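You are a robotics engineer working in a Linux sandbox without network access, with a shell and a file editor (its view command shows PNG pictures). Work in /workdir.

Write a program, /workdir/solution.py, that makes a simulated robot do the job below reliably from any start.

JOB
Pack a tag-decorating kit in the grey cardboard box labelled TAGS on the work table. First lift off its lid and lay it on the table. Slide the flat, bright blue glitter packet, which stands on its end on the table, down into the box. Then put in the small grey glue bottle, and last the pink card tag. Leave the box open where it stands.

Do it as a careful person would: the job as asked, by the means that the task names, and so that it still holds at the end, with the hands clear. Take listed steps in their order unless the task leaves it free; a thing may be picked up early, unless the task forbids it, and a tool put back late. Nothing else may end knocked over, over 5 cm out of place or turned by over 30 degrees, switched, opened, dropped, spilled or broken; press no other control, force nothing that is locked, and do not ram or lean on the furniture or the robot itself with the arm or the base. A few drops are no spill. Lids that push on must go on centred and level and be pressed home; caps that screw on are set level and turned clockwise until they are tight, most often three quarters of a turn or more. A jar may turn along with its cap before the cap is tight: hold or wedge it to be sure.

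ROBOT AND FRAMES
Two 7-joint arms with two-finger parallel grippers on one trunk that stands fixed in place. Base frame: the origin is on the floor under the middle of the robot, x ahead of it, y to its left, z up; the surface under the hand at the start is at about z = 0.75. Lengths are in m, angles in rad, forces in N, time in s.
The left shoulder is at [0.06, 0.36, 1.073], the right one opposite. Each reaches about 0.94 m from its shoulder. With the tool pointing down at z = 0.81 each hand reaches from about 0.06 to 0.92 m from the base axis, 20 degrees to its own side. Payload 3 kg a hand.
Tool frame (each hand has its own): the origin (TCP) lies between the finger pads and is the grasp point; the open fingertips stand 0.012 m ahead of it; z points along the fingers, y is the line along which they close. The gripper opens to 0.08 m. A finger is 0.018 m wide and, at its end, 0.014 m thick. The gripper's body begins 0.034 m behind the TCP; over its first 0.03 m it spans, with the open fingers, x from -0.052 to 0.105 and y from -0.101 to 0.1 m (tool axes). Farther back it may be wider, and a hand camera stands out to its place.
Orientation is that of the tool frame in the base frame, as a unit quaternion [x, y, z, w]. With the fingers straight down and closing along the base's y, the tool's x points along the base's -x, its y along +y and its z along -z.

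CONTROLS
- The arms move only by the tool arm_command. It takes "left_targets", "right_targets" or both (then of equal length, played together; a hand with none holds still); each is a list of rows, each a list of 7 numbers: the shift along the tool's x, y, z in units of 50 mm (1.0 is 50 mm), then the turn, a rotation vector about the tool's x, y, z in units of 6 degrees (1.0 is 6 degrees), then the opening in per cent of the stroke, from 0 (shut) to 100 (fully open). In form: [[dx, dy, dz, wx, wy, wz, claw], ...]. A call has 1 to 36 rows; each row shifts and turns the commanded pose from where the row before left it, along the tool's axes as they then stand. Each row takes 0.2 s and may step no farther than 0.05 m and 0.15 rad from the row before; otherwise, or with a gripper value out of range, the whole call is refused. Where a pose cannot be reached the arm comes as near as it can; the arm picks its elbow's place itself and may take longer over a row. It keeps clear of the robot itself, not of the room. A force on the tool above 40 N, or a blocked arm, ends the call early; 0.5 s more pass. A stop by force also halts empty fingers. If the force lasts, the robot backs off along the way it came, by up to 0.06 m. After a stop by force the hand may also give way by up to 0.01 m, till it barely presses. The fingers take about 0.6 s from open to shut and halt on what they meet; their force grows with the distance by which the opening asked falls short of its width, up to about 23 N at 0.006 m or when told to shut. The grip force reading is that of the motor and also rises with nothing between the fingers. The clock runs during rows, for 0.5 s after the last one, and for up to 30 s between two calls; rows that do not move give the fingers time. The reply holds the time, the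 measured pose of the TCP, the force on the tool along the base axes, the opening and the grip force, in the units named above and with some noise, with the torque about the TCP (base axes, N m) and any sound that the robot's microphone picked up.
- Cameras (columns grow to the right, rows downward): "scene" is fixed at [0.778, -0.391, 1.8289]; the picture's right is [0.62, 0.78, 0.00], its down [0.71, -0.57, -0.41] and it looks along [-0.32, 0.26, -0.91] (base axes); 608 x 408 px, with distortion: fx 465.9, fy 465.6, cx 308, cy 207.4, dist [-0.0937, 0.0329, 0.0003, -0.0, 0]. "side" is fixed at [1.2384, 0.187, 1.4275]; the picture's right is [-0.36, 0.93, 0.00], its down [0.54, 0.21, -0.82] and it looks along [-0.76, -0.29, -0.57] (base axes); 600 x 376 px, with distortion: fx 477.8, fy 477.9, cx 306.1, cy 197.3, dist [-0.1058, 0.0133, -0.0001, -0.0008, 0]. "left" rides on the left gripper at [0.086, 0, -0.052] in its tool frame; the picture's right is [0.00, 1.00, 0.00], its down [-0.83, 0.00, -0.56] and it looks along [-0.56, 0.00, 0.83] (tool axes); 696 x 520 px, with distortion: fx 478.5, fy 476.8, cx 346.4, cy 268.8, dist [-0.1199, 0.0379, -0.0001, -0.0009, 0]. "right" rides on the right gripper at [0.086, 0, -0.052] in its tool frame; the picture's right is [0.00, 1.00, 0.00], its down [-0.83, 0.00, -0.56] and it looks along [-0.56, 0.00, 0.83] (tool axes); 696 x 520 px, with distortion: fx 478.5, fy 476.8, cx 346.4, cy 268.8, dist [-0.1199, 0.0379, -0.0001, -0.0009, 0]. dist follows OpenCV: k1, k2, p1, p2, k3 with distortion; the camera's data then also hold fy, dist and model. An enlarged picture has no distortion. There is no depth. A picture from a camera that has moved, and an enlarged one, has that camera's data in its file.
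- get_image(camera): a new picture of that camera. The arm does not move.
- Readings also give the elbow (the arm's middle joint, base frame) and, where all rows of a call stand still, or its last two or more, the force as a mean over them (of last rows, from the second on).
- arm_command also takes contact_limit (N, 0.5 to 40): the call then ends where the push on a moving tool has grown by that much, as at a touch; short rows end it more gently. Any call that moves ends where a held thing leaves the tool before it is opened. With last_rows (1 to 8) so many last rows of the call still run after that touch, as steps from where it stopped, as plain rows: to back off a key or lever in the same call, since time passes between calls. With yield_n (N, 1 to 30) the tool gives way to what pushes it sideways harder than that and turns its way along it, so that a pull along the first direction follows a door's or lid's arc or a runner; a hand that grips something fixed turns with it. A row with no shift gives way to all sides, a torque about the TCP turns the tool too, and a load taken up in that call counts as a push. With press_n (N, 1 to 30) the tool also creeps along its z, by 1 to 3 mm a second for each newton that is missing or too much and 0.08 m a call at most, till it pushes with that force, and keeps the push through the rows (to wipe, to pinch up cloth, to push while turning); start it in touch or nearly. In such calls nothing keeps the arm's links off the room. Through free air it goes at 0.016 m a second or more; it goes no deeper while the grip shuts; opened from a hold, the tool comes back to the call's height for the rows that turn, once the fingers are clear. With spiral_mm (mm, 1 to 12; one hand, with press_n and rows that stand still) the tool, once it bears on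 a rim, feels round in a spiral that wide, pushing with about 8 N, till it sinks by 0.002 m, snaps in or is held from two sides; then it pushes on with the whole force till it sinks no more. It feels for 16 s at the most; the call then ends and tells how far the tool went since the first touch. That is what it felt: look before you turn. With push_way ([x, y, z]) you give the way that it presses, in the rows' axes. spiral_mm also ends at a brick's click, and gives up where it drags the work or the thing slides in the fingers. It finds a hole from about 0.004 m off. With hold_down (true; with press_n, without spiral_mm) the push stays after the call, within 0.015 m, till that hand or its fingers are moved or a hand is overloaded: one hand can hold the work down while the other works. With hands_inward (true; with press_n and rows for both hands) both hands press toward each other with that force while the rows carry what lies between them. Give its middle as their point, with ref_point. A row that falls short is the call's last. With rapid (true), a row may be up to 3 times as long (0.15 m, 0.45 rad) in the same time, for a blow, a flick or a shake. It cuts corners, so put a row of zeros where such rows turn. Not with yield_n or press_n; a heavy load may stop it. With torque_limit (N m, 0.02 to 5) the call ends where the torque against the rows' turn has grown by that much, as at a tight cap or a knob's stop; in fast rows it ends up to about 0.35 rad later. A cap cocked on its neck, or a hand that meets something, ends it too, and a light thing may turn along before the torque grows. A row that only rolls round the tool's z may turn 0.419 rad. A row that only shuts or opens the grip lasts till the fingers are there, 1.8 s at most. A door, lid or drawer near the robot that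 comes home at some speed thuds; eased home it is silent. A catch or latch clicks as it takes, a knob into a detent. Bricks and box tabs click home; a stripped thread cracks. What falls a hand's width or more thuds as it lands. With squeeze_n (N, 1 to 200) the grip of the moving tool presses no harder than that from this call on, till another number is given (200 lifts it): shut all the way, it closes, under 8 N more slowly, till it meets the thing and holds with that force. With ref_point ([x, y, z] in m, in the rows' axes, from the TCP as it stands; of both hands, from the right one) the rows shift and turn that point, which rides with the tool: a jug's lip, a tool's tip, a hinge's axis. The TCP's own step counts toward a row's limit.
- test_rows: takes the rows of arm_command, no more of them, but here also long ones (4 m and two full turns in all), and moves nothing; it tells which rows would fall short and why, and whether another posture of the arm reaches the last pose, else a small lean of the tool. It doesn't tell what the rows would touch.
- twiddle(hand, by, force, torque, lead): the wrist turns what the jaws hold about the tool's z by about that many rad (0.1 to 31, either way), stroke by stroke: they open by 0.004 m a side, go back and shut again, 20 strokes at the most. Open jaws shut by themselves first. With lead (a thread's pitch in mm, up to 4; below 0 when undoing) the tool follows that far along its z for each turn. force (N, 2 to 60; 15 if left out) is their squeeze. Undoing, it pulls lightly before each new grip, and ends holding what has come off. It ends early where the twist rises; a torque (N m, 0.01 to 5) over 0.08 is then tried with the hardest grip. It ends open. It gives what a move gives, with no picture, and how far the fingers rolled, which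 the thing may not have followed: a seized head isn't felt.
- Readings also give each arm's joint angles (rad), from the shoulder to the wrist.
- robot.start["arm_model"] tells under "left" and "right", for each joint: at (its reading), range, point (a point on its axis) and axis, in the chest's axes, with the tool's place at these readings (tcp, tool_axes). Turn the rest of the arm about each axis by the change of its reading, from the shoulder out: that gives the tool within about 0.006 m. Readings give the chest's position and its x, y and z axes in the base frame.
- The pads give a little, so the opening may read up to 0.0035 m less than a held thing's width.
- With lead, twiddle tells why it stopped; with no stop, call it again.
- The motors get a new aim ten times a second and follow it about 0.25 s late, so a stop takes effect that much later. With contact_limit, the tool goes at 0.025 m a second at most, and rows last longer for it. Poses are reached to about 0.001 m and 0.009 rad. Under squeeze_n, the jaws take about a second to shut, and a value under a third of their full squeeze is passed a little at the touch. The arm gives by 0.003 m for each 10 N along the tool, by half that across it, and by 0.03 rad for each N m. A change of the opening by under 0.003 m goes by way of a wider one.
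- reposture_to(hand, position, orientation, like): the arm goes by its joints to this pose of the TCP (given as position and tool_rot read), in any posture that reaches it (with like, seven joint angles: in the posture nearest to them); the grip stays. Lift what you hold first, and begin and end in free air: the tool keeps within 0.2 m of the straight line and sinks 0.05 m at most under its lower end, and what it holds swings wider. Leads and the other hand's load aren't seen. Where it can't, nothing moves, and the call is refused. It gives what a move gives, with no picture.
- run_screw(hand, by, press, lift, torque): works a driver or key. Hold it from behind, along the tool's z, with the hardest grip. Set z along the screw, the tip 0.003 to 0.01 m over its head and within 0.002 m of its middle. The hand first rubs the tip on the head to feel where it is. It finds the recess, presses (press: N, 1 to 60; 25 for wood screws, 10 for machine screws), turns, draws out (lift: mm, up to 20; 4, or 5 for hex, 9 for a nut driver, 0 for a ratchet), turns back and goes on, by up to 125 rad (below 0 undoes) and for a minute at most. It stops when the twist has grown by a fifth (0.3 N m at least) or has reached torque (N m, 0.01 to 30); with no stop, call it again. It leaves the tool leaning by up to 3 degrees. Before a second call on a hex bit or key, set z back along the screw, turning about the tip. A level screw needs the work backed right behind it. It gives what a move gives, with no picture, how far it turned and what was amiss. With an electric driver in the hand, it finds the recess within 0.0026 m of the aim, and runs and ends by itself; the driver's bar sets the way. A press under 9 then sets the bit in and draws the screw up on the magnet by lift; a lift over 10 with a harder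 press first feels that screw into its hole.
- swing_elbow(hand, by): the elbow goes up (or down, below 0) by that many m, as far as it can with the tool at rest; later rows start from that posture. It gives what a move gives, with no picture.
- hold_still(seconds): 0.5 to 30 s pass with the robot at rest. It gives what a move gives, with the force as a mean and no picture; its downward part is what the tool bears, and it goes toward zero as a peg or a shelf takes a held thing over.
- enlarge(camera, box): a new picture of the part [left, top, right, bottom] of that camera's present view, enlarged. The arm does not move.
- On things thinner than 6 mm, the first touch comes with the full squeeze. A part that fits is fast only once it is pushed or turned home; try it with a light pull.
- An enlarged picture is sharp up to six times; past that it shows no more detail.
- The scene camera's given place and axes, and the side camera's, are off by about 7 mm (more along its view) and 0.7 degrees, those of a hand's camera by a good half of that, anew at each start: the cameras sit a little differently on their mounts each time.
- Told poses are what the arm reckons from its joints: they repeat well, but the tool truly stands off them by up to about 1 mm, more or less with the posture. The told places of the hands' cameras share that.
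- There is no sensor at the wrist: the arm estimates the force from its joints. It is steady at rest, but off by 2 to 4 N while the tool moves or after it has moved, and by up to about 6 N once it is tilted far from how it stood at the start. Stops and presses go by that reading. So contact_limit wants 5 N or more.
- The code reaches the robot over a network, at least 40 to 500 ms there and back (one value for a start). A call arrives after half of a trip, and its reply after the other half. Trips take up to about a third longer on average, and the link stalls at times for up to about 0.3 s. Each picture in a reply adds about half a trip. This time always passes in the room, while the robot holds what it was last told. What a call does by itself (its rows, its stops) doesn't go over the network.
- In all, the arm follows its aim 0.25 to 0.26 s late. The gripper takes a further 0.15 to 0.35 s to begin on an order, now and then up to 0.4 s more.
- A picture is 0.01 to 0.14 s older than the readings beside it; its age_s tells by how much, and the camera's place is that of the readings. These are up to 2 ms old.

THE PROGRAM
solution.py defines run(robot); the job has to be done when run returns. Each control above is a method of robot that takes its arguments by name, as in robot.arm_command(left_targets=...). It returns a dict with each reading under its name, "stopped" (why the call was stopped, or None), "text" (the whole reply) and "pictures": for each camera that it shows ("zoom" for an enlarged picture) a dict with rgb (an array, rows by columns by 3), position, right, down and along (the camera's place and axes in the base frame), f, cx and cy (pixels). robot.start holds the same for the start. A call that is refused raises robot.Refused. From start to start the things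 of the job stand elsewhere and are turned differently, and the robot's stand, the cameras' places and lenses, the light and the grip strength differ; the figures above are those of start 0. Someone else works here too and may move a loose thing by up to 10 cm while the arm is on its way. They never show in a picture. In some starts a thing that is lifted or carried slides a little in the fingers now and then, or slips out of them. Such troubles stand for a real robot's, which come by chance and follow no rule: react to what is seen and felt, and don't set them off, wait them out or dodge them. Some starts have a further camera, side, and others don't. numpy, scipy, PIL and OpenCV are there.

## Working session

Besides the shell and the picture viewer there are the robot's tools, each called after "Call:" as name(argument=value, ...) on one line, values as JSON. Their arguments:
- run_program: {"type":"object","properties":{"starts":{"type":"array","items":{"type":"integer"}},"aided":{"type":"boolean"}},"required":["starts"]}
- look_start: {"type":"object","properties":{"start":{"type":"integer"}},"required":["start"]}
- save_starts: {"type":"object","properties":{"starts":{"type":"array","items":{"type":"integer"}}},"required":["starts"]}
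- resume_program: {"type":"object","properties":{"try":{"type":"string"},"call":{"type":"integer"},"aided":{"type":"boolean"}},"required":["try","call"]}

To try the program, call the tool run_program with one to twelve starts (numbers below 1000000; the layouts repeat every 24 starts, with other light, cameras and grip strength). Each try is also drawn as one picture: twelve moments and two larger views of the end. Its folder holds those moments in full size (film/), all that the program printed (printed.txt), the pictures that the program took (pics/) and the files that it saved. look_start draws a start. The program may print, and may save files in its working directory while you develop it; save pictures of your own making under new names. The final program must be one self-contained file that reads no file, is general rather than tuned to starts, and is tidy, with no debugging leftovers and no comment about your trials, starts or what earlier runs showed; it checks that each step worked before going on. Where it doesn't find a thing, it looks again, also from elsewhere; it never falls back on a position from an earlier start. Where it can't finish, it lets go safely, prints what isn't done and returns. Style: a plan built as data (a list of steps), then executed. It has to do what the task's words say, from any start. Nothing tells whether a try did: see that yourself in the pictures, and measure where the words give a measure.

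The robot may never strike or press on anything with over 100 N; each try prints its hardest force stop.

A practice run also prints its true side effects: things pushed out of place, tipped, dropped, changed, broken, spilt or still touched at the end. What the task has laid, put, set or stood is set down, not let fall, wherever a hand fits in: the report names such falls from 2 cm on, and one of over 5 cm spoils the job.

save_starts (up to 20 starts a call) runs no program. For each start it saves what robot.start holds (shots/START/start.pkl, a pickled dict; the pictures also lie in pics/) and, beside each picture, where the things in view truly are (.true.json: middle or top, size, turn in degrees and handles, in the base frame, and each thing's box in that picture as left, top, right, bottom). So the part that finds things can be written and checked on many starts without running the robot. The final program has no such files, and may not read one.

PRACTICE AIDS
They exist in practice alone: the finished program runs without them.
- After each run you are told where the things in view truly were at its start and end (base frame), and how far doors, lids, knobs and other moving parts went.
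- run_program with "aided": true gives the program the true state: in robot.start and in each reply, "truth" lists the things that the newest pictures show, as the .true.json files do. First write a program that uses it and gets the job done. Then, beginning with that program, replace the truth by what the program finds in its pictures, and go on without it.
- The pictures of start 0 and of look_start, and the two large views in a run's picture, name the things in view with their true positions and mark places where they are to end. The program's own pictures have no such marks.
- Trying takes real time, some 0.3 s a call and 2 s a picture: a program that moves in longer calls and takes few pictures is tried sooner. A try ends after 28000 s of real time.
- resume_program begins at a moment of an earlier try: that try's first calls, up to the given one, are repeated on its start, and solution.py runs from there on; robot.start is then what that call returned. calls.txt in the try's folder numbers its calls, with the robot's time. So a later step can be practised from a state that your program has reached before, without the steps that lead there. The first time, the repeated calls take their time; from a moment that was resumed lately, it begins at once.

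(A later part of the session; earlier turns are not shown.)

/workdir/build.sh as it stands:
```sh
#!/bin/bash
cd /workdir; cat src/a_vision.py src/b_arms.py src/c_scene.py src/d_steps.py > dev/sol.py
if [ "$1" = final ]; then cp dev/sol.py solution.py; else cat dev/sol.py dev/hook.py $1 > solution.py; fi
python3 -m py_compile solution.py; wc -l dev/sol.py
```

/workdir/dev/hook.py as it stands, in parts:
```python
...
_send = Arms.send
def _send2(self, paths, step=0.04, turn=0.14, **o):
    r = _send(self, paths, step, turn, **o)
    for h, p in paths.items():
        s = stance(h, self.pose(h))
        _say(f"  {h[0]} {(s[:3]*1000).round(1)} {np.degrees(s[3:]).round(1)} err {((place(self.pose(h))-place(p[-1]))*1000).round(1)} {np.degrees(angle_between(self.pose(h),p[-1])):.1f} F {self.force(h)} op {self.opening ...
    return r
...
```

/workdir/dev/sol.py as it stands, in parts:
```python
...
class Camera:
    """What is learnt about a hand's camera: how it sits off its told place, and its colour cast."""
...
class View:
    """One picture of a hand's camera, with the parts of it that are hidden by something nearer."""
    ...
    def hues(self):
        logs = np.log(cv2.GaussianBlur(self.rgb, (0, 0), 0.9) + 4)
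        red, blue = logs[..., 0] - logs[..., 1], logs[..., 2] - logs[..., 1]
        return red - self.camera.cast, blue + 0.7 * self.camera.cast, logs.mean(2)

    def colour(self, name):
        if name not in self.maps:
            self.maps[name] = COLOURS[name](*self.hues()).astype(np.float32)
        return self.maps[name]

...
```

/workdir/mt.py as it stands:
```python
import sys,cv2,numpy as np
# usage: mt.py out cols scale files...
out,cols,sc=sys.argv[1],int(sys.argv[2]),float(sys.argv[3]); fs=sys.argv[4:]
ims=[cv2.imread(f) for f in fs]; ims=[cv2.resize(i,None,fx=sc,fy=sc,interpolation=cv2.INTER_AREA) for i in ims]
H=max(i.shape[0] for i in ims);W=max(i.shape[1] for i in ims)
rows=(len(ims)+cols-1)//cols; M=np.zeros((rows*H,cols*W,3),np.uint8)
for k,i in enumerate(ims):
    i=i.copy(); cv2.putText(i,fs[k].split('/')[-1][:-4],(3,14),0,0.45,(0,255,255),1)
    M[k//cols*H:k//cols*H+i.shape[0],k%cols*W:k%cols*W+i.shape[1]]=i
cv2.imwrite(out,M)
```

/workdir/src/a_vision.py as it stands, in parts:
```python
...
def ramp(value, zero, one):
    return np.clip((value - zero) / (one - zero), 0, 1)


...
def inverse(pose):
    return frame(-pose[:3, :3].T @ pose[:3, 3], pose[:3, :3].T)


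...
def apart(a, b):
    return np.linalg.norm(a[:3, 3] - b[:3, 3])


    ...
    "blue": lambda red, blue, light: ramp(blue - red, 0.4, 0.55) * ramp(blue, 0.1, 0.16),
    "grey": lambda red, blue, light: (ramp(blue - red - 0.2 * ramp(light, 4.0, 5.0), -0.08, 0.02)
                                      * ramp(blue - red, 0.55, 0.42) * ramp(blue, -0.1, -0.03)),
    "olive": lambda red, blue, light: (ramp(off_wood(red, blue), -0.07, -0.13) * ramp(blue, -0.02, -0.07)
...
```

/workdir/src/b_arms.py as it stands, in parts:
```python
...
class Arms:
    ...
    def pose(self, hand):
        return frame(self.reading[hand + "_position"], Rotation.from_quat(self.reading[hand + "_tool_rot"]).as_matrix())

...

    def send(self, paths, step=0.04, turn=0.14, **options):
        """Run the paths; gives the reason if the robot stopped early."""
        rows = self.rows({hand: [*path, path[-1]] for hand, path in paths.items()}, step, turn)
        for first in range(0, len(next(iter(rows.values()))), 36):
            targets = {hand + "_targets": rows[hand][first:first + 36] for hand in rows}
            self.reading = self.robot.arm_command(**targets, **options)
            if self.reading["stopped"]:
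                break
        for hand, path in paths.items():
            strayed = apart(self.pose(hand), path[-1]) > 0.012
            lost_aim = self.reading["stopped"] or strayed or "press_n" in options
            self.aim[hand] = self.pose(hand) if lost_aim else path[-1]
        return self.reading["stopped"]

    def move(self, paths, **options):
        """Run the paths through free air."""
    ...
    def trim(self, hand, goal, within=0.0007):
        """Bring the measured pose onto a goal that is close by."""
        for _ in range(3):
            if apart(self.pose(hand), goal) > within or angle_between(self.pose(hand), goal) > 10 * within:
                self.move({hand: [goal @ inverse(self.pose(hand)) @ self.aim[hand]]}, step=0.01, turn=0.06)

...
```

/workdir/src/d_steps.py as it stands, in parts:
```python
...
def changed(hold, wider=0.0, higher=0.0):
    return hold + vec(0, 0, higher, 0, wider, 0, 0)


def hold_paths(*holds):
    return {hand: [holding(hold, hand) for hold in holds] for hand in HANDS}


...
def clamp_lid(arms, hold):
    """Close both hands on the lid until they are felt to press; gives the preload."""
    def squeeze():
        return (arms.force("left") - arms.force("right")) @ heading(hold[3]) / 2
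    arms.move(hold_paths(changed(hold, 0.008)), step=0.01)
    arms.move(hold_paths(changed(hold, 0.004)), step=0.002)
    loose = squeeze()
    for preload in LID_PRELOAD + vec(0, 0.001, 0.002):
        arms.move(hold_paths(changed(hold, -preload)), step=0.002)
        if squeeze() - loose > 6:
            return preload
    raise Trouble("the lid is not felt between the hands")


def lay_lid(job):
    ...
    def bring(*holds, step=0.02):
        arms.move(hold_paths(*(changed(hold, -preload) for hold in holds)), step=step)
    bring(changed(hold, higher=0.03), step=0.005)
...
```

```bash
cd /workdir/runs/013_start38 && cut -c1-230 log.txt | head -80; ls . pics
```

```text
[   3.1 c1]   l [ 469.6   99.9 1219.9] [-0.  11.7  0.2] err [-0.4 -0.1 -0.1] 0.4 F [ 1.2  1.2 -1.5] op 0.08  
[   3.1 c1]   r [ 470.1 -520.1 1220.3] [-0.2 12.2  0.1] err [ 0.1 -0.1  0.3] 0.3 F [ 0.8  0.4 -0.9] op 0.08  
[   7.0 c4]   l [ 470.4  420.2 1220.1] [-0.1 11.8  0. ] err [0.4 0.2 0.1] 0.2 F [ 0.1 -0.1 -1.3] op 0.08  
[   7.0 c4]   r [ 469.6 -199.9 1220.3] [-0.2 12.2  0.1] err [-0.4  0.1  0.3] 0.3 F [ 0.1 -0.4 -0.4] op 0.08  
[  10.8 c7]   l [ 499.6  600.4 1170.2] [-0.1  0.2  0.1] err [-0.4  0.4  0.2] 0.3 F [ 0.7 -0.6 -1.8] op 0.08  
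[  13.6 c8]   r [ 547.2  -56.8 1013.6] [31.9 19.9 -0.1] err [-0.3  0.6 -0.1] 0.2 F [-0.2 -0.2  0.4] op 0.08  
[  13.6 c9] follow shut box True m0.70 s0.96 [551.9 -52.6 820. ] x166.2 up1 moved 2.3 TRUE [545. -52. 882.] 166.0 tilt 0
[  19.6 c10]   r [ 499.8 -600.2 1170.3] [-0.   0.5  0.1] err [-0.2 -0.2  0.3] 0.5 F [-0.7 -0.9 -0.4] op 0.08  
[  23.8 c11]   l [478.2 160.2 944.1] [-25.6  20.   -0.1] err [-0.1  0.2 -0. ] 0.1 F [ 0.1  0.8 -0.9] op 0.08  
[  23.8 c12] follow card tag True m1.00 s1.00 [477.9 159.8 750.4] x-64.7 up-0 moved 5.1 TRUE [477. 159. 750.] 115.0 tilt 0
[  28.7 c13]   l [493.8 203.8 958.7] [-110.5   10.1    0.3] err [-0.5  0.5  0.1] 0.3 F [ 1.4 -0.1 -1.1] op 0.08  
[  28.7 c14] follow card tag True m1.00 s1.00 [478.4 158.  750.4] x-64.7 up-0 moved 1.8 TRUE [477. 159. 750.] 115.0 tilt 0
[  33.3 c15]   l [ 456.7  168.6 1021.7] [-25.8  20.1  -0.2] err [ 0.1  0.1 -0.2] 0.3 F [-0.2 -0.4 -1.4] op 0.08  
[  33.3 c16] follow card tag True m1.00 s1.00 [477.9 159.4 750.4] x-64.7 up-0 moved 1.5 TRUE [477. 159. 750.] 115.0 tilt 0
[  37.8 c17]   l [454.1 119.2 959.1] [59.5 10.2  0. ] err [-0.1 -0.2  0.5] 0.2 F [ 0.1 -0.3 -1.3] op 0.08  
[  37.8 c18] follow card tag True m1.00 s1.00 [476.6 159.1 750.4] x-64.8 up-0 moved 1.4 TRUE [477. 159. 750.] 115.0 tilt 0
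[  42.6 c19]   l [ 500.   600.3 1169.6] [0.2 0.1 0.2] err [ 0.   0.3 -0.4] 0.3 F [ 0.5 -3.1 -2. ] op 0.08  
[  47.2 c20]   r [ 523.9  -15.2 1028.2] [-53.1  10.1  -0.1] err [-0.   0.2 -0. ] 0.2 F [-1.1 -1.2 -1.1] op 0.08  
[  47.2 c21] follow shut box False m0.16 s1.00 [551.9 -52.6 820. ] x166.2 up1 moved 0.0 TRUE [545. -52. 882.] 166.0 tilt 0
[  51.9 c22]   r [ 531.2  -65.5 1090.9] [32.2 20.2  0.2] err [-0.2 -0.1 -0.6] 0.3 F [-1.2  0.3  0.2] op 0.08  
[  51.9 c23] follow shut box True m0.99 s1.00 [552.2 -52.7 820. ] x166.2 up1 moved 0.3 TRUE [545. -52. 882.] 166.0 tilt 0
[  56.2 c24]   r [ 572.9  -94.3 1028.1] [116.9  10.    0.2] err [-0.4 -0.2 -0.1] 0.2 F [-1.1 -0.4 -1. ] op 0.08  
[  56.2 c25] follow shut box True m0.85 s0.97 [546.6 -44.6 820. ] x166.8 up1 moved 9.8 TRUE [545. -52. 882.] 166.0 tilt 0
[  62.5 c26]   r [ 501.9 -188.2  999.3] [21.2 19.9  0.1] err [-0.3  0.3  0.1] 0.1 F [-0.5 -0.2  0.1] op 0.08  
[  62.5 c27] follow glitter packet True m1.00 s1.00 [ 505.9 -185.7  805.5] x139.6 up1 moved 1.3 TRUE [ 505. -185.  806.] 139.0 tilt 0
[  68.8 c28]   r [ 499.7 -599.9 1170.5] [0.3 0.  0.1] err [-0.3  0.1  0.5] 0.4 F [-0.1  0.1 -0.5] op 0.08  
[  72.6 c29]   l [565.8 269.8 986. ] [-10.3  19.8   0.2] err [-0.   0.1 -0.2] 0.3 F [-0.1  0.4 -2.4] op 0.08  
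[  72.6 c30] follow glue bottle True m0.99 s1.00 [571.2 271.  792.5] x-23.9 up1 moved 2.2 TRUE [571. 271. 792.] -43.0 tilt 0
[  72.6 c30] edge 0.41000000000000014 0.0 [array([-0.8, -0.4,  0.4, -1.1, -0.9,  0.2]), array([ 4.3, -4.3,  1.5,  3. , -0.9, -0.9])]
[  72.6 c30] > straddle_lid
[  77.8 c31]   l [ 500.   599.9 1169.3] [-0.1  0.  -0. ] err [ 0.  -0.1 -0.7] 0.1 F [ 0.5  1.1 -1. ] op 0.08  
[  77.8 c32] > lid_place
[  77.8 c33] < lid_place [ 510.  -360.   761.   150.    45.5   18.    18. ] cpu 1.3
[  84.0 c34]   l [ 573.7   61.8 1030.1] [-103.5  -18.     0.2] err [-0.3 -0.1 -0.5] 0.3 F [ 0.4 -0.6 -1.8] op 0.0441  
[  84.0 c34]   r [ 517.9 -166.7 1030.1] [ 76.3 -17.9  -0. ] err [-0.1  0.2 -0.5] 0.1 F [ 0.   0.1 -1.5] op 0.0441  
[  85.6 c35]   l [564.3  23.3 940.7] [-103.6  -18.     0.1] err [-0.2  0.3  0.1] 0.2 F [-1.7  1.5 -3.3] op 0.0441  
[  85.6 c35]   r [ 527.4 -128.   939.7] [ 76.3 -17.8  -0.1] err [-0.1  0.1 -0.9] 0.2 F [ 0.1 -0.3 -0.1] op 0.0441  
[  85.6 c37] follow shut box False m0.48 s0.78 [546.  -52.5 820. ] x166.2 up1 moved 0.0 TRUE [545. -52. 882.] 166.0 tilt 0
[  85.6 c37] ! Trouble in straddle_lid the box is no longer where it was
[  85.6 c37] TROUBLE the box is no longer where it was
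[  92.6 c38]   l [ 499.9  601.  1169.5] [ 0.  -0.1 -0. ] err [-0.1  1.  -0.5] 0.1 F [-0.4  0.9 -3.4] op 0.08  
[  96.5 c39]   r [ 541.   -54.8 1012.4] [32.5 20.1 -0.1] err [-0.9  0.3 -1.3] 0.2 F [ 0.4  0.3 -0.3] op 0.08  
[  96.5 c40] follow shut box True m0.97 s1.00 [546.1 -52.7 820. ] x166.3 up1 moved 0.2 TRUE [545. -52. 882.] 166.0 tilt 0
[  96.5 c40] > straddle_lid
[ 101.5 c41]   r [ 500.3 -600.4 1169. ] [ 0.   0.2 -0.1] err [ 0.3 -0.4 -1. ] 0.3 F [-1.1  0.5 -0.3] op 0.08  
[ 101.5 c42] > lid_place
[ 101.5 c43] < lid_place [ 510.  -360.   761.   150.    45.5   18.    18. ] cpu 1.5
[ 107.8 c44]   l [ 573.5   61.8 1029.8] [-104.   -18.2   -0.1] err [-0.6  0.1 -0.8] 0.3 F [ 0.8 -1.  -3.3] op 0.0441  
[ 107.8 c44]   r [ 517.4 -166.9 1029.2] [ 76.4 -17.9  -0.1] err [-0.7  0.2 -1.4] 0.2 F [-0.5 -0.7 -0.7] op 0.0441  
[ 109.4 c45]   l [564.9  23.8 939.5] [-103.8  -18.2   -0.1] err [ 0.3  1.  -1.1] 0.2 F [ 1.1 -0.7 -3. ] op 0.0441  
[ 109.4 c45]   r [ 526.9 -128.2  938.7] [ 76.4 -17.8  -0.2] err [-0.7  0.1 -1.9] 0.3 F [-1.5 -0.4 -0.6] op 0.0441  
[ 109.4 c47] follow shut box False m0.48 s0.78 [546.1 -52.7 820. ] x166.3 up1 moved 0.0 TRUE [545. -52. 882.] 166.0 tilt 0
[ 109.4 c47] ! Trouble in straddle_lid the box is no longer where it was
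[ 109.4 c47] TROUBLE the box is no longer where it was
[ 116.2 c48]   l [ 500.   600.8 1168.6] [-0.2  0.2  0.1] err [ 0.   0.8 -1.4] 0.3 F [ 1.5 -0.1 -2.2] op 0.08  
[ 120.2 c49]   r [ 541.5  -54.9 1011.8] [32.5 20.1  0.3] err [-0.5  0.4 -1.9] 0.4 F [-0.2  0.4 -1.3] op 0.08  
[ 120.2 c50] follow shut box True m0.99 s1.00 [546.  -52.7 820. ] x166.3 up1 moved 0.1 TRUE [545. -52. 882.] 166.0 tilt 0
[ 120.2 c50] > straddle_lid
[ 125.1 c51]   r [ 500.  -599.7 1168.8] [ 0.2  0.2 -0. ] err [ 0.   0.3 -1.2] 0.3 F [-1.1 -0.3 -1. ] op 0.08  
[ 125.1 c52] > lid_place
[ 125.1 c53] < lid_place [ 510.  -360.   761.   150.    45.5   18.    18. ] cpu 1.3
[ 131.3 c54]   l [ 573.6   62.2 1029.2] [-103.8  -18.1    0.2] err [-0.4  0.5 -1.4] 0.3 F [ 1.3  0.6 -2.9] op 0.0441  
[ 131.3 c54]   r [ 517.5 -166.5 1028.3] [ 76.6 -17.9  -0.1] err [-0.6  0.6 -2.3] 0.3 F [ 0.5 -0.9 -0.6] op 0.0441  
[ 132.9 c55]   l [564.4  23.8 938.5] [-103.8  -18.1    0.2] err [-0.1  0.9 -2.1] 0.3 F [-0.3  0.6 -0.9] op 0.0441  
[ 132.9 c55]   r [ 526.8 -128.1  937.6] [ 76.5 -17.9  -0.1] err [-0.8  0.1 -3. ] 0.3 F [ 0.6 -0.3 -0.9] op 0.0441  
[ 132.9 c57] follow shut box False m0.42 s0.77 [546.  -52.7 820. ] x166.3 up1 moved 0.0 TRUE [545. -52. 882.] 166.0 tilt 0
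[ 132.9 c57] ! Trouble in straddle_lid the box is no longer where it was
[ 132.9 c57] TROUBLE the box is no longer where it was
[ 139.7 c58]   l [ 499.4  600.8 1167.9] [-0.  -0.1 -0.1] err [-0.6  0.8 -2.1] 0.2 F [-0.2 -0.9 -2.3] op 0.08  
[ 143.7 c59]   r [ 541.3  -55.4 1011.2] [32.5 20.1  0.3] err [-0.7 -0.1 -2.5] 0.4 F [-0.9  0.2  1.3] op 0.08  
[ 143.7 c60] follow shut box True m0.99 s1.00 [545.9 -52.5 820. ] x166.3 up1 moved 0.2 TRUE [545. -52. 882.] 166.0 tilt 0
[ 143.7 c60] > straddle_lid
[ 148.6 c61]   r [ 501.  -600.1 1168.4] [ 0.3  0.3 -0.1] err [ 1.  -0.1 -1.6] 0.5 F [ 0.  -1.1 -1.1] op 0.08  
[ 148.6 c62] > lid_place
[ 148.6 c63] < lid_place [ 510.  -360.   761.   150.    45.5   18.    18. ] cpu 1.4
[ 154.8 c64]   l [ 573.7   62.6 1027.9] [-103.9  -17.9    0. ] err [-0.2  0.7 -2.7] 0.2 F [-1.1  1.5 -1.9] op 0.0441  
[ 154.8 c64]   r [ 517.5 -167.  1027.4] [ 76.2 -17.7  -0.2] err [-0.5 -0.1 -3.2] 0.4 F [-0.2  0.   0. ] op 0.0441  
[ 156.5 c65]   l [564.3  24.4 938.3] [-103.9  -18.    -0.1] err [-0.1  1.4 -2.3] 0.2 F [0.3 0.6 0. ] op 0.0441  
[ 156.5 c65]   r [ 526.8 -128.1  937.3] [ 76.2 -17.7  -0.2] err [-0.7 -0.  -3.3] 0.4 F [ 0.2 -0.6  0.1] op 0.0441  
[ 156.5 c67] follow shut box False m0.48 s0.77 [545.9 -52.5 820. ] x166.3 up1 moved 0.0 TRUE [545. -52. 882.] 166.0 tilt 0
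.:
calls.txt
dbg_009_weak_box.jpg
dbg_021_weak_box.jpg
dbg_037_weak_box.jpg
dbg_047_weak_box.jpg
dbg_057_weak_box.jpg
dbg_067_weak_box.jpg
film
film.png
log.txt
pics
printed.txt
room.jpg
solution.py

pics:
000_left.json
000_left.png
000_right.json
000_right.png
000_scene.json
000_scene.png
000_side.json
000_side.png
002_left.json
002_left.png
003_right.json
003_right.png
006_left.json
006_left.png
007_right.json
007_right.png
011_right.json
011_right.png
015_left.json
015_left.png
018_left.json
018_left.png
020_left.json
020_left.png
023_left.json
023_left.png
027_right.json
027_right.png
029_right.json
029_right.png
032_right.json
032_right.png
035_right.json
035_right.png
039_left.json
039_left.png
047_left.json
047_left.png
048_right.json
048_right.png
052_right.json
052_right.png
060_left.json
060_left.png
061_right.json
061_right.png
065_right.json
065_right.png
073_left.json
073_left.png
074_right.json
074_right.png
078_right.json
078_right.png
085_left.json
085_left.png
086_right.json
086_right.png
090_right.json
090_right.png
```

```bash
cd /workdir/runs/013_start38 && python3 /workdir/mt.py /workdir/pics/a.png 3 0.75 dbg_009_weak_box.jpg dbg_021_weak_box.jpg dbg_037_weak_box.jpg pics/047_left.png pics/048_right.png pics/029_right.png
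```

```text
(no output)
```

View /workdir/pics/a.png

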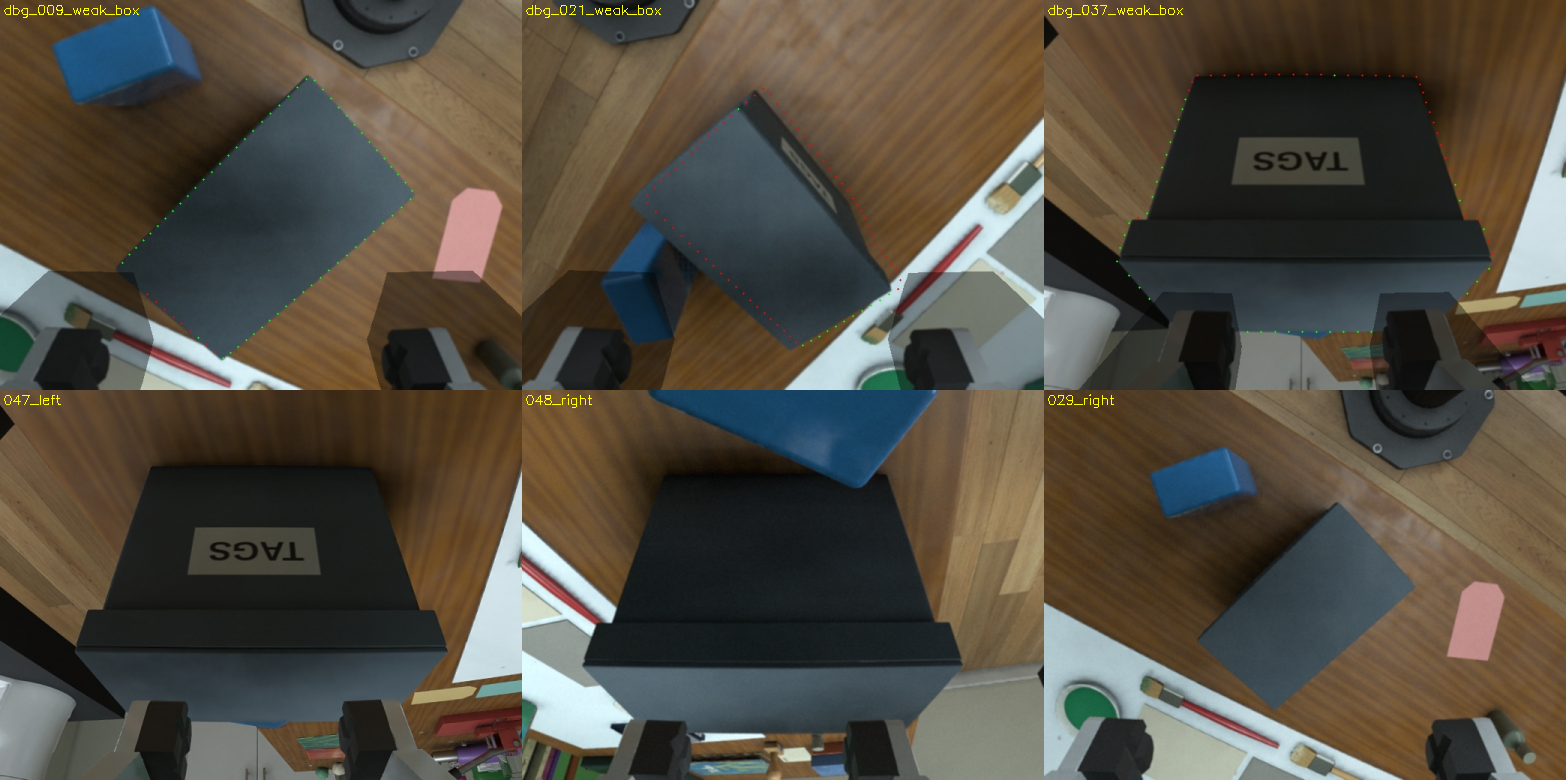

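```bash
cd /workdir && cat > dev/h1.py <<'E'
import sys,json,cv2,numpy as np
sys.path.insert(0,'dev'); from sol import *
np.set_printoptions(precision=2,suppress=True,linewidth=200)
def load(f):
    d=json.load(open(f[:-4]+'.json')); d['rgb']=cv2.imread(f)[:,:,::-1]; return d
R='runs/013_start38/pics/'
print(json.load(open(R+'047_left.json')))
for f,pts in (('047_left',[(350,110),(350,130),(250,250),(350,320),(350,380),(350,90),(350,60),(540,180),(520,130),(160,180),(100,100),(620,200)]),('048_right',[(300,130),(350,250),(350,340),(350,400),(150,130),(160,170),(560,190),(530,130),(50,100)]),('027_right',[(400,250),(300,250),(330,150),(420,220)])):
    v=View(load(R+f+'.png'),Camera()); h=v.hues()
    for x,y in pts: print(f,(x,y),v.rgb[y-2:y+3,x-2:x+3].mean((0,1)),np.array([k[y-2:y+3,x-2:x+3].mean() for k in h]), v.colour('grey')[y,x])
E
python3 dev/h1.py
```

```text
{'position': [0.5878, 0.1189, 0.9628], 'right': [0.9721, -0.2347, -0.0022], 'down': [-0.1418, -0.5945, 0.7915], 'along': [-0.187, -0.7691, -0.6112], 'f': 478.5, 'cx': 346.4, 'cy': 268.8, 'fy': 476.8, 'dist': [-0.1199, 0.0379, -0.0001, -0.0009, 0], 'model': 'radial', 'age_s': 0.015}
047_left (350, 110) [18.11 20.43 18.41] [-0.1  -0.09  3.13] 0.24299091
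047_left (350, 130) [22.59 25.37 23.38] [-0.1  -0.07  3.32] 0.50311905
047_left (250, 250) [26.26 27.59 24.71] [-0.04 -0.1   3.41] 0.013308544
047_left (350, 320) [25.36 28.21 25.84] [-0.09 -0.08  3.42] 0.29496053
047_left (350, 380) [43.76 53.16 57.6 ] [-0.18  0.08  4.01] 1.0
047_left (350, 90) [39.62 28.29 15.13] [ 0.3  -0.52  3.4 ] 0.0
047_left (350, 60) [52.32 37.74 23.  ] [ 0.3  -0.44  3.69] 0.0
047_left (540, 180) [73.1  51.49 28.48] [ 0.33 -0.54  3.95] 0.0
047_left (520, 130) [34.76 23.46 10.88] [ 0.34 -0.61  3.22] 0.0
047_left (160, 180) [91.14 68.12 46.22] [ 0.28 -0.36  4.25] 0.0
047_left (100, 100) [88.94 66.28 46.8 ] [ 0.28 -0.32  4.24] 0.0
047_left (620, 200) [94.89 65.34 34.44] [ 0.36 -0.59  4.16] 0.0
048_right (300, 130) [14.68 17.56 17.53] [-0.14 -0.    3.02] 1.0
048_right (350, 250) [23.26 29.77 32.08] [-0.21  0.07  3.47] 1.0
048_right (350, 340) [21.01 27.34 29.01] [-0.23  0.05  3.38] 1.0
048_right (350, 400) [72.31 88.44 97.12] [-0.19  0.09  4.49] 1.0
048_right (150, 130) [65.21 49.18 28.18] [ 0.26 -0.5   3.89] 0.0
048_right (160, 170) [58.63 43.94 24.77] [ 0.27 -0.51  3.79] 0.0
048_right (560, 190) [100.07  76.2   53.27] [ 0.26 -0.34  4.36] 0.0
048_right (530, 130) [91.04 71.15 51.8 ] [ 0.23 -0.3   4.3 ] 0.0
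048_right (50, 100) [116.7   86.27  50.37] [ 0.29 -0.51  4.43] 0.0
027_right (400, 250) [87.73 90.31 82.15] [-0.03 -0.09  4.48] 0.0
027_right (300, 250) [65.98 80.74 89.42] [-0.19  0.1   4.41] 1.0
027_right (330, 150) [42.04 42.83 40.68] [-0.02 -0.05  3.82] 0.33747345
027_right (420, 220) [94.92 76.16 56.47] [ 0.21 -0.28  4.36] 0.0
```

```bash
cd /workdir && python3 - <<'E'
import re
def sub(f,a,b,n=1):
    s=open(f).read(); assert s.count(a)>=1,(f,a); 
    if n==1: assert s.count(a)==1,(f,a,s.count(a))
    open(f,'w').write(s.replace(a,b))
sub('src/a_vision.py','''    "grey": lambda red, blue, light: (ramp(blue - red - 0.2 * ramp(light, 4.0, 5.0), -0.08, 0.02)
                                      * ramp(blue - red, 0.55, 0.42) * ramp(blue, -0.1, -0.03)),''',
'''    "grey": lambda red, blue, light: ramp(blue - red, 0.55, 0.42) * np.maximum(
        ramp(blue - red - 0.2 * ramp(light, 4.0, 5.0), -0.08, 0.02) * ramp(blue, -0.1, -0.03),
        ramp(light, 4.1, 3.8) * ramp(red, 0.14, 0.06)),  # in the shade it takes on the table's tint''')
sub('src/b_arms.py','''    def send(self, paths, step=0.04, turn=0.14, **options):
        """Run the paths; gives the reason if the robot stopped early."""''','''    def send(self, paths, step=0.04, turn=0.14, braced=False, **options):
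        """Run the paths; gives the reason if the robot stopped early. Braced hands stay short of their aim."""''')
sub('src/b_arms.py','''            strayed = apart(self.pose(hand), path[-1]) > 0.012
            lost_aim = self.reading["stopped"] or strayed or "press_n" in options
            self.aim[hand] = self.pose(hand) if lost_aim else path[-1]''','''            self.aim[hand] = path[-1] if braced and not self.reading["stopped"] else self.pose(hand)''')
sub('src/b_arms.py','''                self.move({hand: [goal @ inverse(self.pose(hand)) @ self.aim[hand]]}, step=0.01, turn=0.06)''','''                self.move({hand: [goal]}, step=0.01, turn=0.06)''')
sub('src/d_steps.py','''        arms.move(hold_paths(changed(hold, -preload)), step=0.002)''','''        arms.move(hold_paths(changed(hold, -preload)), step=0.002, braced=True)''')
sub('src/d_steps.py','''for hold in holds)), step=step)''','''for hold in holds)), step=step, braced=True)''')
sub('dev/hook.py','''def _send2(self, paths, step=0.04, turn=0.14, **o):
    r = _send(self, paths, step, turn, **o)''','''def _send2(self, paths, step=0.04, turn=0.14, **o):
    r = _send(self, paths, step, turn, **o); o.pop('braced', 0)''')
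E
cat > ed.py <<'E'
def sub(f,a,b,n=1):
    f=f if '/' in f else {'a':'src/a_vision.py','b':'src/b_arms.py','c':'src/c_scene.py','d':'src/d_steps.py','h':'dev/hook.py'}[f]
    s=open('/workdir/'+f).read(); assert s.count(a)>=1,(f,a)
    if n==1: assert s.count(a)==1,(f,a,s.count(a))
    open('/workdir/'+f,'w').write(s.replace(a,b))
E
./build.sh
```

```text
1527 dev/sol.py
```

Call:
run_program(starts=[38], aided=true)

```text
start 38: the program ran to its end; ended at 243 s after 105 calls; force stops 0; side effects: none; picture: runs/014_start38/film.png
truly, at the start (base frame, m): grey tag box lid middle [0.545, -0.052, 0.882], turned 166.0 degrees; work table top [0.83, -0.05, 0.75], turned -90.0 degrees; blue glitter pack middle [0.505, -0.185, 0.806], turned 139.0 degrees; small glue bottle middle [0.571, 0.271, 0.792], turned -43.0 degrees; pink card tag middle [0.477, 0.159, 0.75], turned 115.0 degrees; grey tag box middle [0.545, -0.052, 0.82], turned 166.0 degrees; wooden paste brush middle [0.75, 0.16, 0.758], turned -88.0 degrees
truly, at the end (base frame, m): grey tag box lid middle [0.545, -0.052, 0.882], turned 166.0 degrees; work table top [0.83, -0.05, 0.75], turned -90.0 degrees; blue glitter pack middle [0.505, -0.185, 0.806], turned 139.0 degrees; small glue bottle middle [0.571, 0.271, 0.792], turned -43.0 degrees; pink card tag middle [0.477, 0.159, 0.75], turned 115.0 degrees; blue glued book block middle [0.553, 0.61, 0.786], turned 3.0 degrees; rust glued book block middle [0.55, 0.61, 0.762], turned 0.0 degrees; teal painted board middle [0.55, -0.71, 0.751], turned -86.0 degrees; punch lever middle [0.786, -0.65, 0.844], turned to -0.0 degrees (shut 0.0, open 13.0); rubber stamp middle [0.705, 0.545, 0.789], turned -90.0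 degrees
truly, parts that move: punch lever turns from 0 (shut) to 13 (open) degrees: -0 at the start, -0 to -0 on the way, -0 at the end; left table drawer slides from 0 (shut) to 320 (open) mm: 0 at the start, 0 to 0 on the way, 0 at the end
1 done; Trouble: the box is no longer where it was | Trouble: the box keeps moving | Trouble: the box is no longer where it was | Trouble: the box is no longer where it was | Not done: lay the lid on the table; slide the glitter packet into the box; put the glue bottle into the box; p calls 105 sim 242.8 real 243
```

```bash
cd /workdir/runs/014_start38 && cut -c1-200 log.txt | sed -n '15,75p'; ls dbg*; python3 /workdir/mt.py /workdir/pics/a.png 3 0.75 $(ls dbg* | head -6)
```

```text
[  37.8 c17]   l [454.5 119.4 958.9] [59.3  9.6  0.2] err [ 0.3 -0.   0.3] 0.4 F [ 0.1  0.1 -0.9] op 0.08  
[  37.8 c18] follow card tag True m1.00 s1.00 [476.4 159.4 750.4] x-64.8 up-0 moved 1.5 TRUE [477. 159. 750.] 115.0 tilt 0
[  42.6 c19]   l [ 500.8  600.7 1168.7] [-0.1  0.2  0.3] err [ 0.8  0.7 -1.3] 0.4 F [ 0.8 -2.6 -2. ] op 0.08  
[  47.2 c20]   r [ 526.6  -15.1 1030.5] [-53.1  10.4  -0.2] err [2.9 0.6 2.3] 0.4 F [-1.2 -1.7 -1.3] op 0.08  
[  47.2 c21] follow shut box False m0.12 s1.00 [551.7 -52.9 820. ] x165.9 up1 moved 0.0 TRUE [545. -52. 882.] 166.0 tilt 0
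[  51.9 c22]   r [ 531.1  -65.6 1092. ] [31.8 19.9  0.1] err [-0.1  0.1  0.5] 0.2 F [-0.7  0.5  0.2] op 0.08  
[  51.9 c23] follow shut box True m0.99 s1.00 [552.1 -52.8 820. ] x166.2 up1 moved 0.4 TRUE [545. -52. 882.] 166.0 tilt 0
[  56.2 c24]   r [ 573.   -94.5 1027.9] [116.9  10.1   0. ] err [-0.2 -0.2 -0.3] 0.1 F [-1.1 -0.3 -1.1] op 0.08  
[  56.2 c25] follow shut box True m0.78 s0.97 [548.1 -45.3 820. ] x166.7 up1 moved 8.5 TRUE [545. -52. 882.] 166.0 tilt 0
[  62.3 c26]   r [ 500.9 -188.   999.3] [21.3 20.   0.2] err [-0.5 -0.3  0.1] 0.2 F [-0.3 -0.6 -0.6] op 0.08  
[  62.3 c27] follow glitter packet True m1.00 s1.00 [ 505.7 -185.4  805.5] x139.6 up1 moved 0.6 TRUE [ 505. -185.  806.] 139.0 tilt 0
[  68.6 c28]   r [ 500.8 -599.9 1169.4] [ 0.2  0.3 -0. ] err [ 0.8  0.1 -0.6] 0.4 F [-0.2  0.4 -0.6] op 0.08  
[  72.2 c29]   l [566.2 270.6 984.8] [-10.1  20.1  -0.1] err [ 1.2 -0.1 -1.4] 0.2 F [-0.8 -0.1 -1.5] op 0.08  
[  72.2 c30] follow glue bottle True m0.99 s1.00 [571.5 270.5 792.5] x-6.7 up1 moved 1.9 TRUE [571. 271. 792.] -43.0 tilt 0
[  72.2 c30] edge 0.41000000000000014 0.0 [array([-1.9,  0.7,  0.3,  2.4,  2.9, -0.7]), array([ 4.6, -4.8,  1.4,  1.2, -1.4, -1.5])]
[  72.2 c30] > straddle_lid
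[  77.2 c31]   l [ 498.3  600.1 1170.5] [ 0.1 -0.1  0.1] err [-1.7  0.1  0.5] 0.2 F [ 0.1  0.6 -2.3] op 0.08  
[  77.2 c32] > lid_place
[  77.2 c33] < lid_place [ 510.  -360.   761.   150.    45.5   18.    18. ] cpu 1.3
[  83.5 c34]   l [ 574.1   61.9 1029.4] [-103.7  -17.8   -0.1] err [ 0.4 -0.1 -1.2] 0.2 F [-0.4 -0.4 -3. ] op 0.0441  
[  83.5 c34]   r [ 519.9 -166.9 1031.3] [ 76.3 -17.9   0.3] err [ 2.1 -0.1  0.7] 0.3 F [-0.8 -0.9 -0.3] op 0.0441  
[  85.1 c35]   l [564.8  23.2 940.9] [-103.6  -17.8   -0.2] err [0.6 0.1 0.3] 0.3 F [ 0.2  0.5 -3.7] op 0.0441  
[  85.1 c35]   r [ 527.3 -127.1  940.5] [ 76.3 -18.4   0. ] err [-0.   0.9 -0.1] 0.4 F [-0.5  1.  -0.3] op 0.0441  
[  85.1 c37] follow shut box True m0.66 s0.78 [544.6 -52.7 820. ] x166.7 up1 moved 1.2 TRUE [545. -52. 882.] 166.0 tilt 0
[  90.0 c38]   l [561.4  22.7 889.9] [-103.5  -18.     0.2] err [-1.1 -0.3 -0.7] 0.4 F [ 0.3  0.4 -0.3] op 0.0441 {'contact_limit': 12} 
[  90.0 c38]   r [ 526.7 -128.8  891.5] [ 76.3 -17.9  -0.1] err [-0.  -0.4  0.9] 0.4 F [-0.8  0.   0.1] op 0.0441 {'contact_limit': 12} 
[  90.0 c40] follow shut box False m0.59 s0.51 [544.6 -52.7 820. ] x166.7 up1 moved 0.0 TRUE [545. -52. 882.] 166.0 tilt 0
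[  90.0 c40] ! Trouble in straddle_lid the box is no longer where it was
[  90.0 c40] TROUBLE the box is no longer where it was
[  94.3 c41]   l [ 561.3   23.6 1030.8] [-103.5  -18.     0.2] err [-0.1  0.9  0.8] 0.0 F [ 1.2  0.6 -4.6] op 0.0441  
[  96.7 c42]   r [ 527.3 -128.8 1029.4] [ 76.3 -17.9  -0.1] err [ 0.6  0.  -0.6] 0.0 F [ 0.4  0.4 -0.8] op 0.0441  
[ 101.7 c43]   l [ 498.1  600.9 1167.6] [ 0.2 -0.1  0.2] err [-1.9  0.9 -2.4] 0.3 F [-0.6  0.9 -2.7] op 0.08  
[ 105.7 c44]   r [ 540.5  -54.5 1013.5] [32.5 20.1  0.1] err [-0.   0.8 -0.2] 0.3 F [-0.3  0.8  0.1] op 0.08  
[ 105.7 c45] follow shut box True m0.99 s1.00 [545.8 -52.4 820. ] x166.3 up1 moved 1.3 TRUE [545. -52. 882.] 166.0 tilt 0
[ 105.7 c45] > straddle_lid
[ 110.7 c46]   r [ 499.6 -600.6 1169.9] [ 0.   0.1 -0. ] err [-0.4 -0.6 -0.1] 0.1 F [ 0.5 -0.6 -1.2] op 0.08  
[ 110.7 c47] > lid_place
[ 110.7 c48] < lid_place [ 510.  -360.   761.   150.    45.5   18.    18. ] cpu 1.3
[ 116.8 c49]   l [ 572.7   61.3 1029.9] [-103.7  -17.9    0.1] err [-0.9 -0.8 -0.7] 0.2 F [-0.6  0.6 -3.8] op 0.0441  
[ 116.8 c49]   r [ 518.7 -166.8 1030.8] [ 76.2 -18.1   0. ] err [ 0.7 -0.   0.2] 0.2 F [-0.3  0.1 -1.1] op 0.0441  
[ 118.4 c50]   l [564.7  23.3 941.1] [-103.7  -18.     0.2] err [0.5 0.1 0.5] 0.2 F [-2.1  0.1 -1.8] op 0.0441  
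[ 118.4 c50]   r [ 527.5 -127.7  940.8] [ 76.2 -18.1   0. ] err [0.1 0.2 0.2] 0.2 F [ 0.2  0.6 -2. ] op 0.0441  
[ 118.4 c52] follow shut box True m0.66 s0.77 [546.3 -52.8 820. ] x166.4 up1 moved 0.7 TRUE [545. -52. 882.] 166.0 tilt 0
[ 123.2 c53]   l [564.8  22.7 890.8] [-103.9  -18.2   -0.5] err [ 0.2 -0.1  0.2] 0.5 F [-1.5  0.2 -0.5] op 0.0441 {'contact_limit': 12} 
[ 123.2 c53]   r [ 527.9 -128.2  890.4] [ 76.7 -18.1   0.1] err [-0.1  0.1 -0.2] 0.3 F [ 0.8 -0.1 -0.1] op 0.0441 {'contact_limit': 12} 
[ 123.2 c55] follow shut box True m0.74 s0.50 [545.3 -53.4 820. ] x173.5 up1 moved 1.2 TRUE [545. -52. 882.] 166.0 tilt 0
[ 130.0 c56]   l [ 498.8  599.6 1171.5] [ 0.2  0.2 -0.2] err [-1.2 -0.4  1.5] 0.4 F [ 0.1  0.9 -1.6] op 0.0441  
[ 134.6 c57]   r [ 499.9 -599.6 1172.3] [-0.2 -0.1  0.2] err [-0.1  0.4  2.3] 0.3 F [-0.6 -0.2  0.1] op 0.0441  
[ 134.6 c58] > lid_place
[ 134.6 c59] < lid_place [ 510.  -360.   761.   150.    45.5   18.    18. ] cpu 1.3
[ 140.6 c60]   l [ 558.6   62.5 1031.9] [-96.6 -18.    0.2] err [-0.1 -1.1  1.3] 0.2 F [ 1.7 -0.5 -4. ] op 0.0441  
[ 140.6 c60]   r [ 530.4 -170.2 1030.1] [ 83.6 -17.8  -0.3] err [-1.5  0.2 -0.5] 0.4 F [ 0.4 -0.1  0.3] op 0.0441  
[ 142.2 c61]   l [554.6  24.1 941.3] [-96.6 -18.    0.2] err [0.5 0.2 0.7] 0.2 F [-1.6  0.5 -2.9] op 0.0441  
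[ 142.2 c61]   r [ 536.4 -130.3  940.5] [ 83.6 -17.9  -0. ] err [-0.   0.3 -0.1] 0.2 F [ 0.1 -0.8  0.3] op 0.0441  
[ 142.2 c63] follow shut box True m0.74 s0.78 [545.8 -52.4 820. ] x165.2 up1 moved 1.1 TRUE [545. -52. 882.] 166.0 tilt 0
[ 148.8 c64]   l [ 496.5  600.6 1167.8] [ 0.  -0.3  0.1] err [-3.5  0.6 -2.2] 0.4 F [-1.1  0.9 -1.6] op 0.0441  
[ 153.2 c65]   r [ 497.5 -600.1 1168.8] [-0.  -0.1 -0.3] err [-2.5 -0.1 -1.2] 0.4 F [-1.2  0.3 -0.6] op 0.0441  
[ 153.2 c66] > lid_place
[ 153.2 c67] < lid_place [ 510.  -360.   761.   150.    45.5   18.    18. ] cpu 1.4
[ 159.4 c68]   l [ 577.7   61.2 1030.6] [-104.6  -18.1   -0. ] err [ 1.8 -0.2 -0. ] 0.2 F [-0.2  1.5 -3.8] op 0.0441  
[ 159.4 c68]   r [ 517.2 -167.3 1029.7] [ 74.7 -17.8  -0. ] err [ 1.5 -1.  -0.9] 0.5 F [ 0.  -0.3 -1.4] op 0.0441  
dbg_009_weak_box.jpg
dbg_021_weak_box.jpg
dbg_025_weak_box.jpg
dbg_037_weak_box.jpg
dbg_040_weak_box.jpg
dbg_052_weak_box.jpg
dbg_055_weak_box.jpg
dbg_063_weak_box.jpg
dbg_071_weak_box.jpg
dbg_074_weak_box.jpg
dbg_086_weak_box.jpg
dbg_096_weak_box.jpg
dbg_099_weak_box.jpg
```

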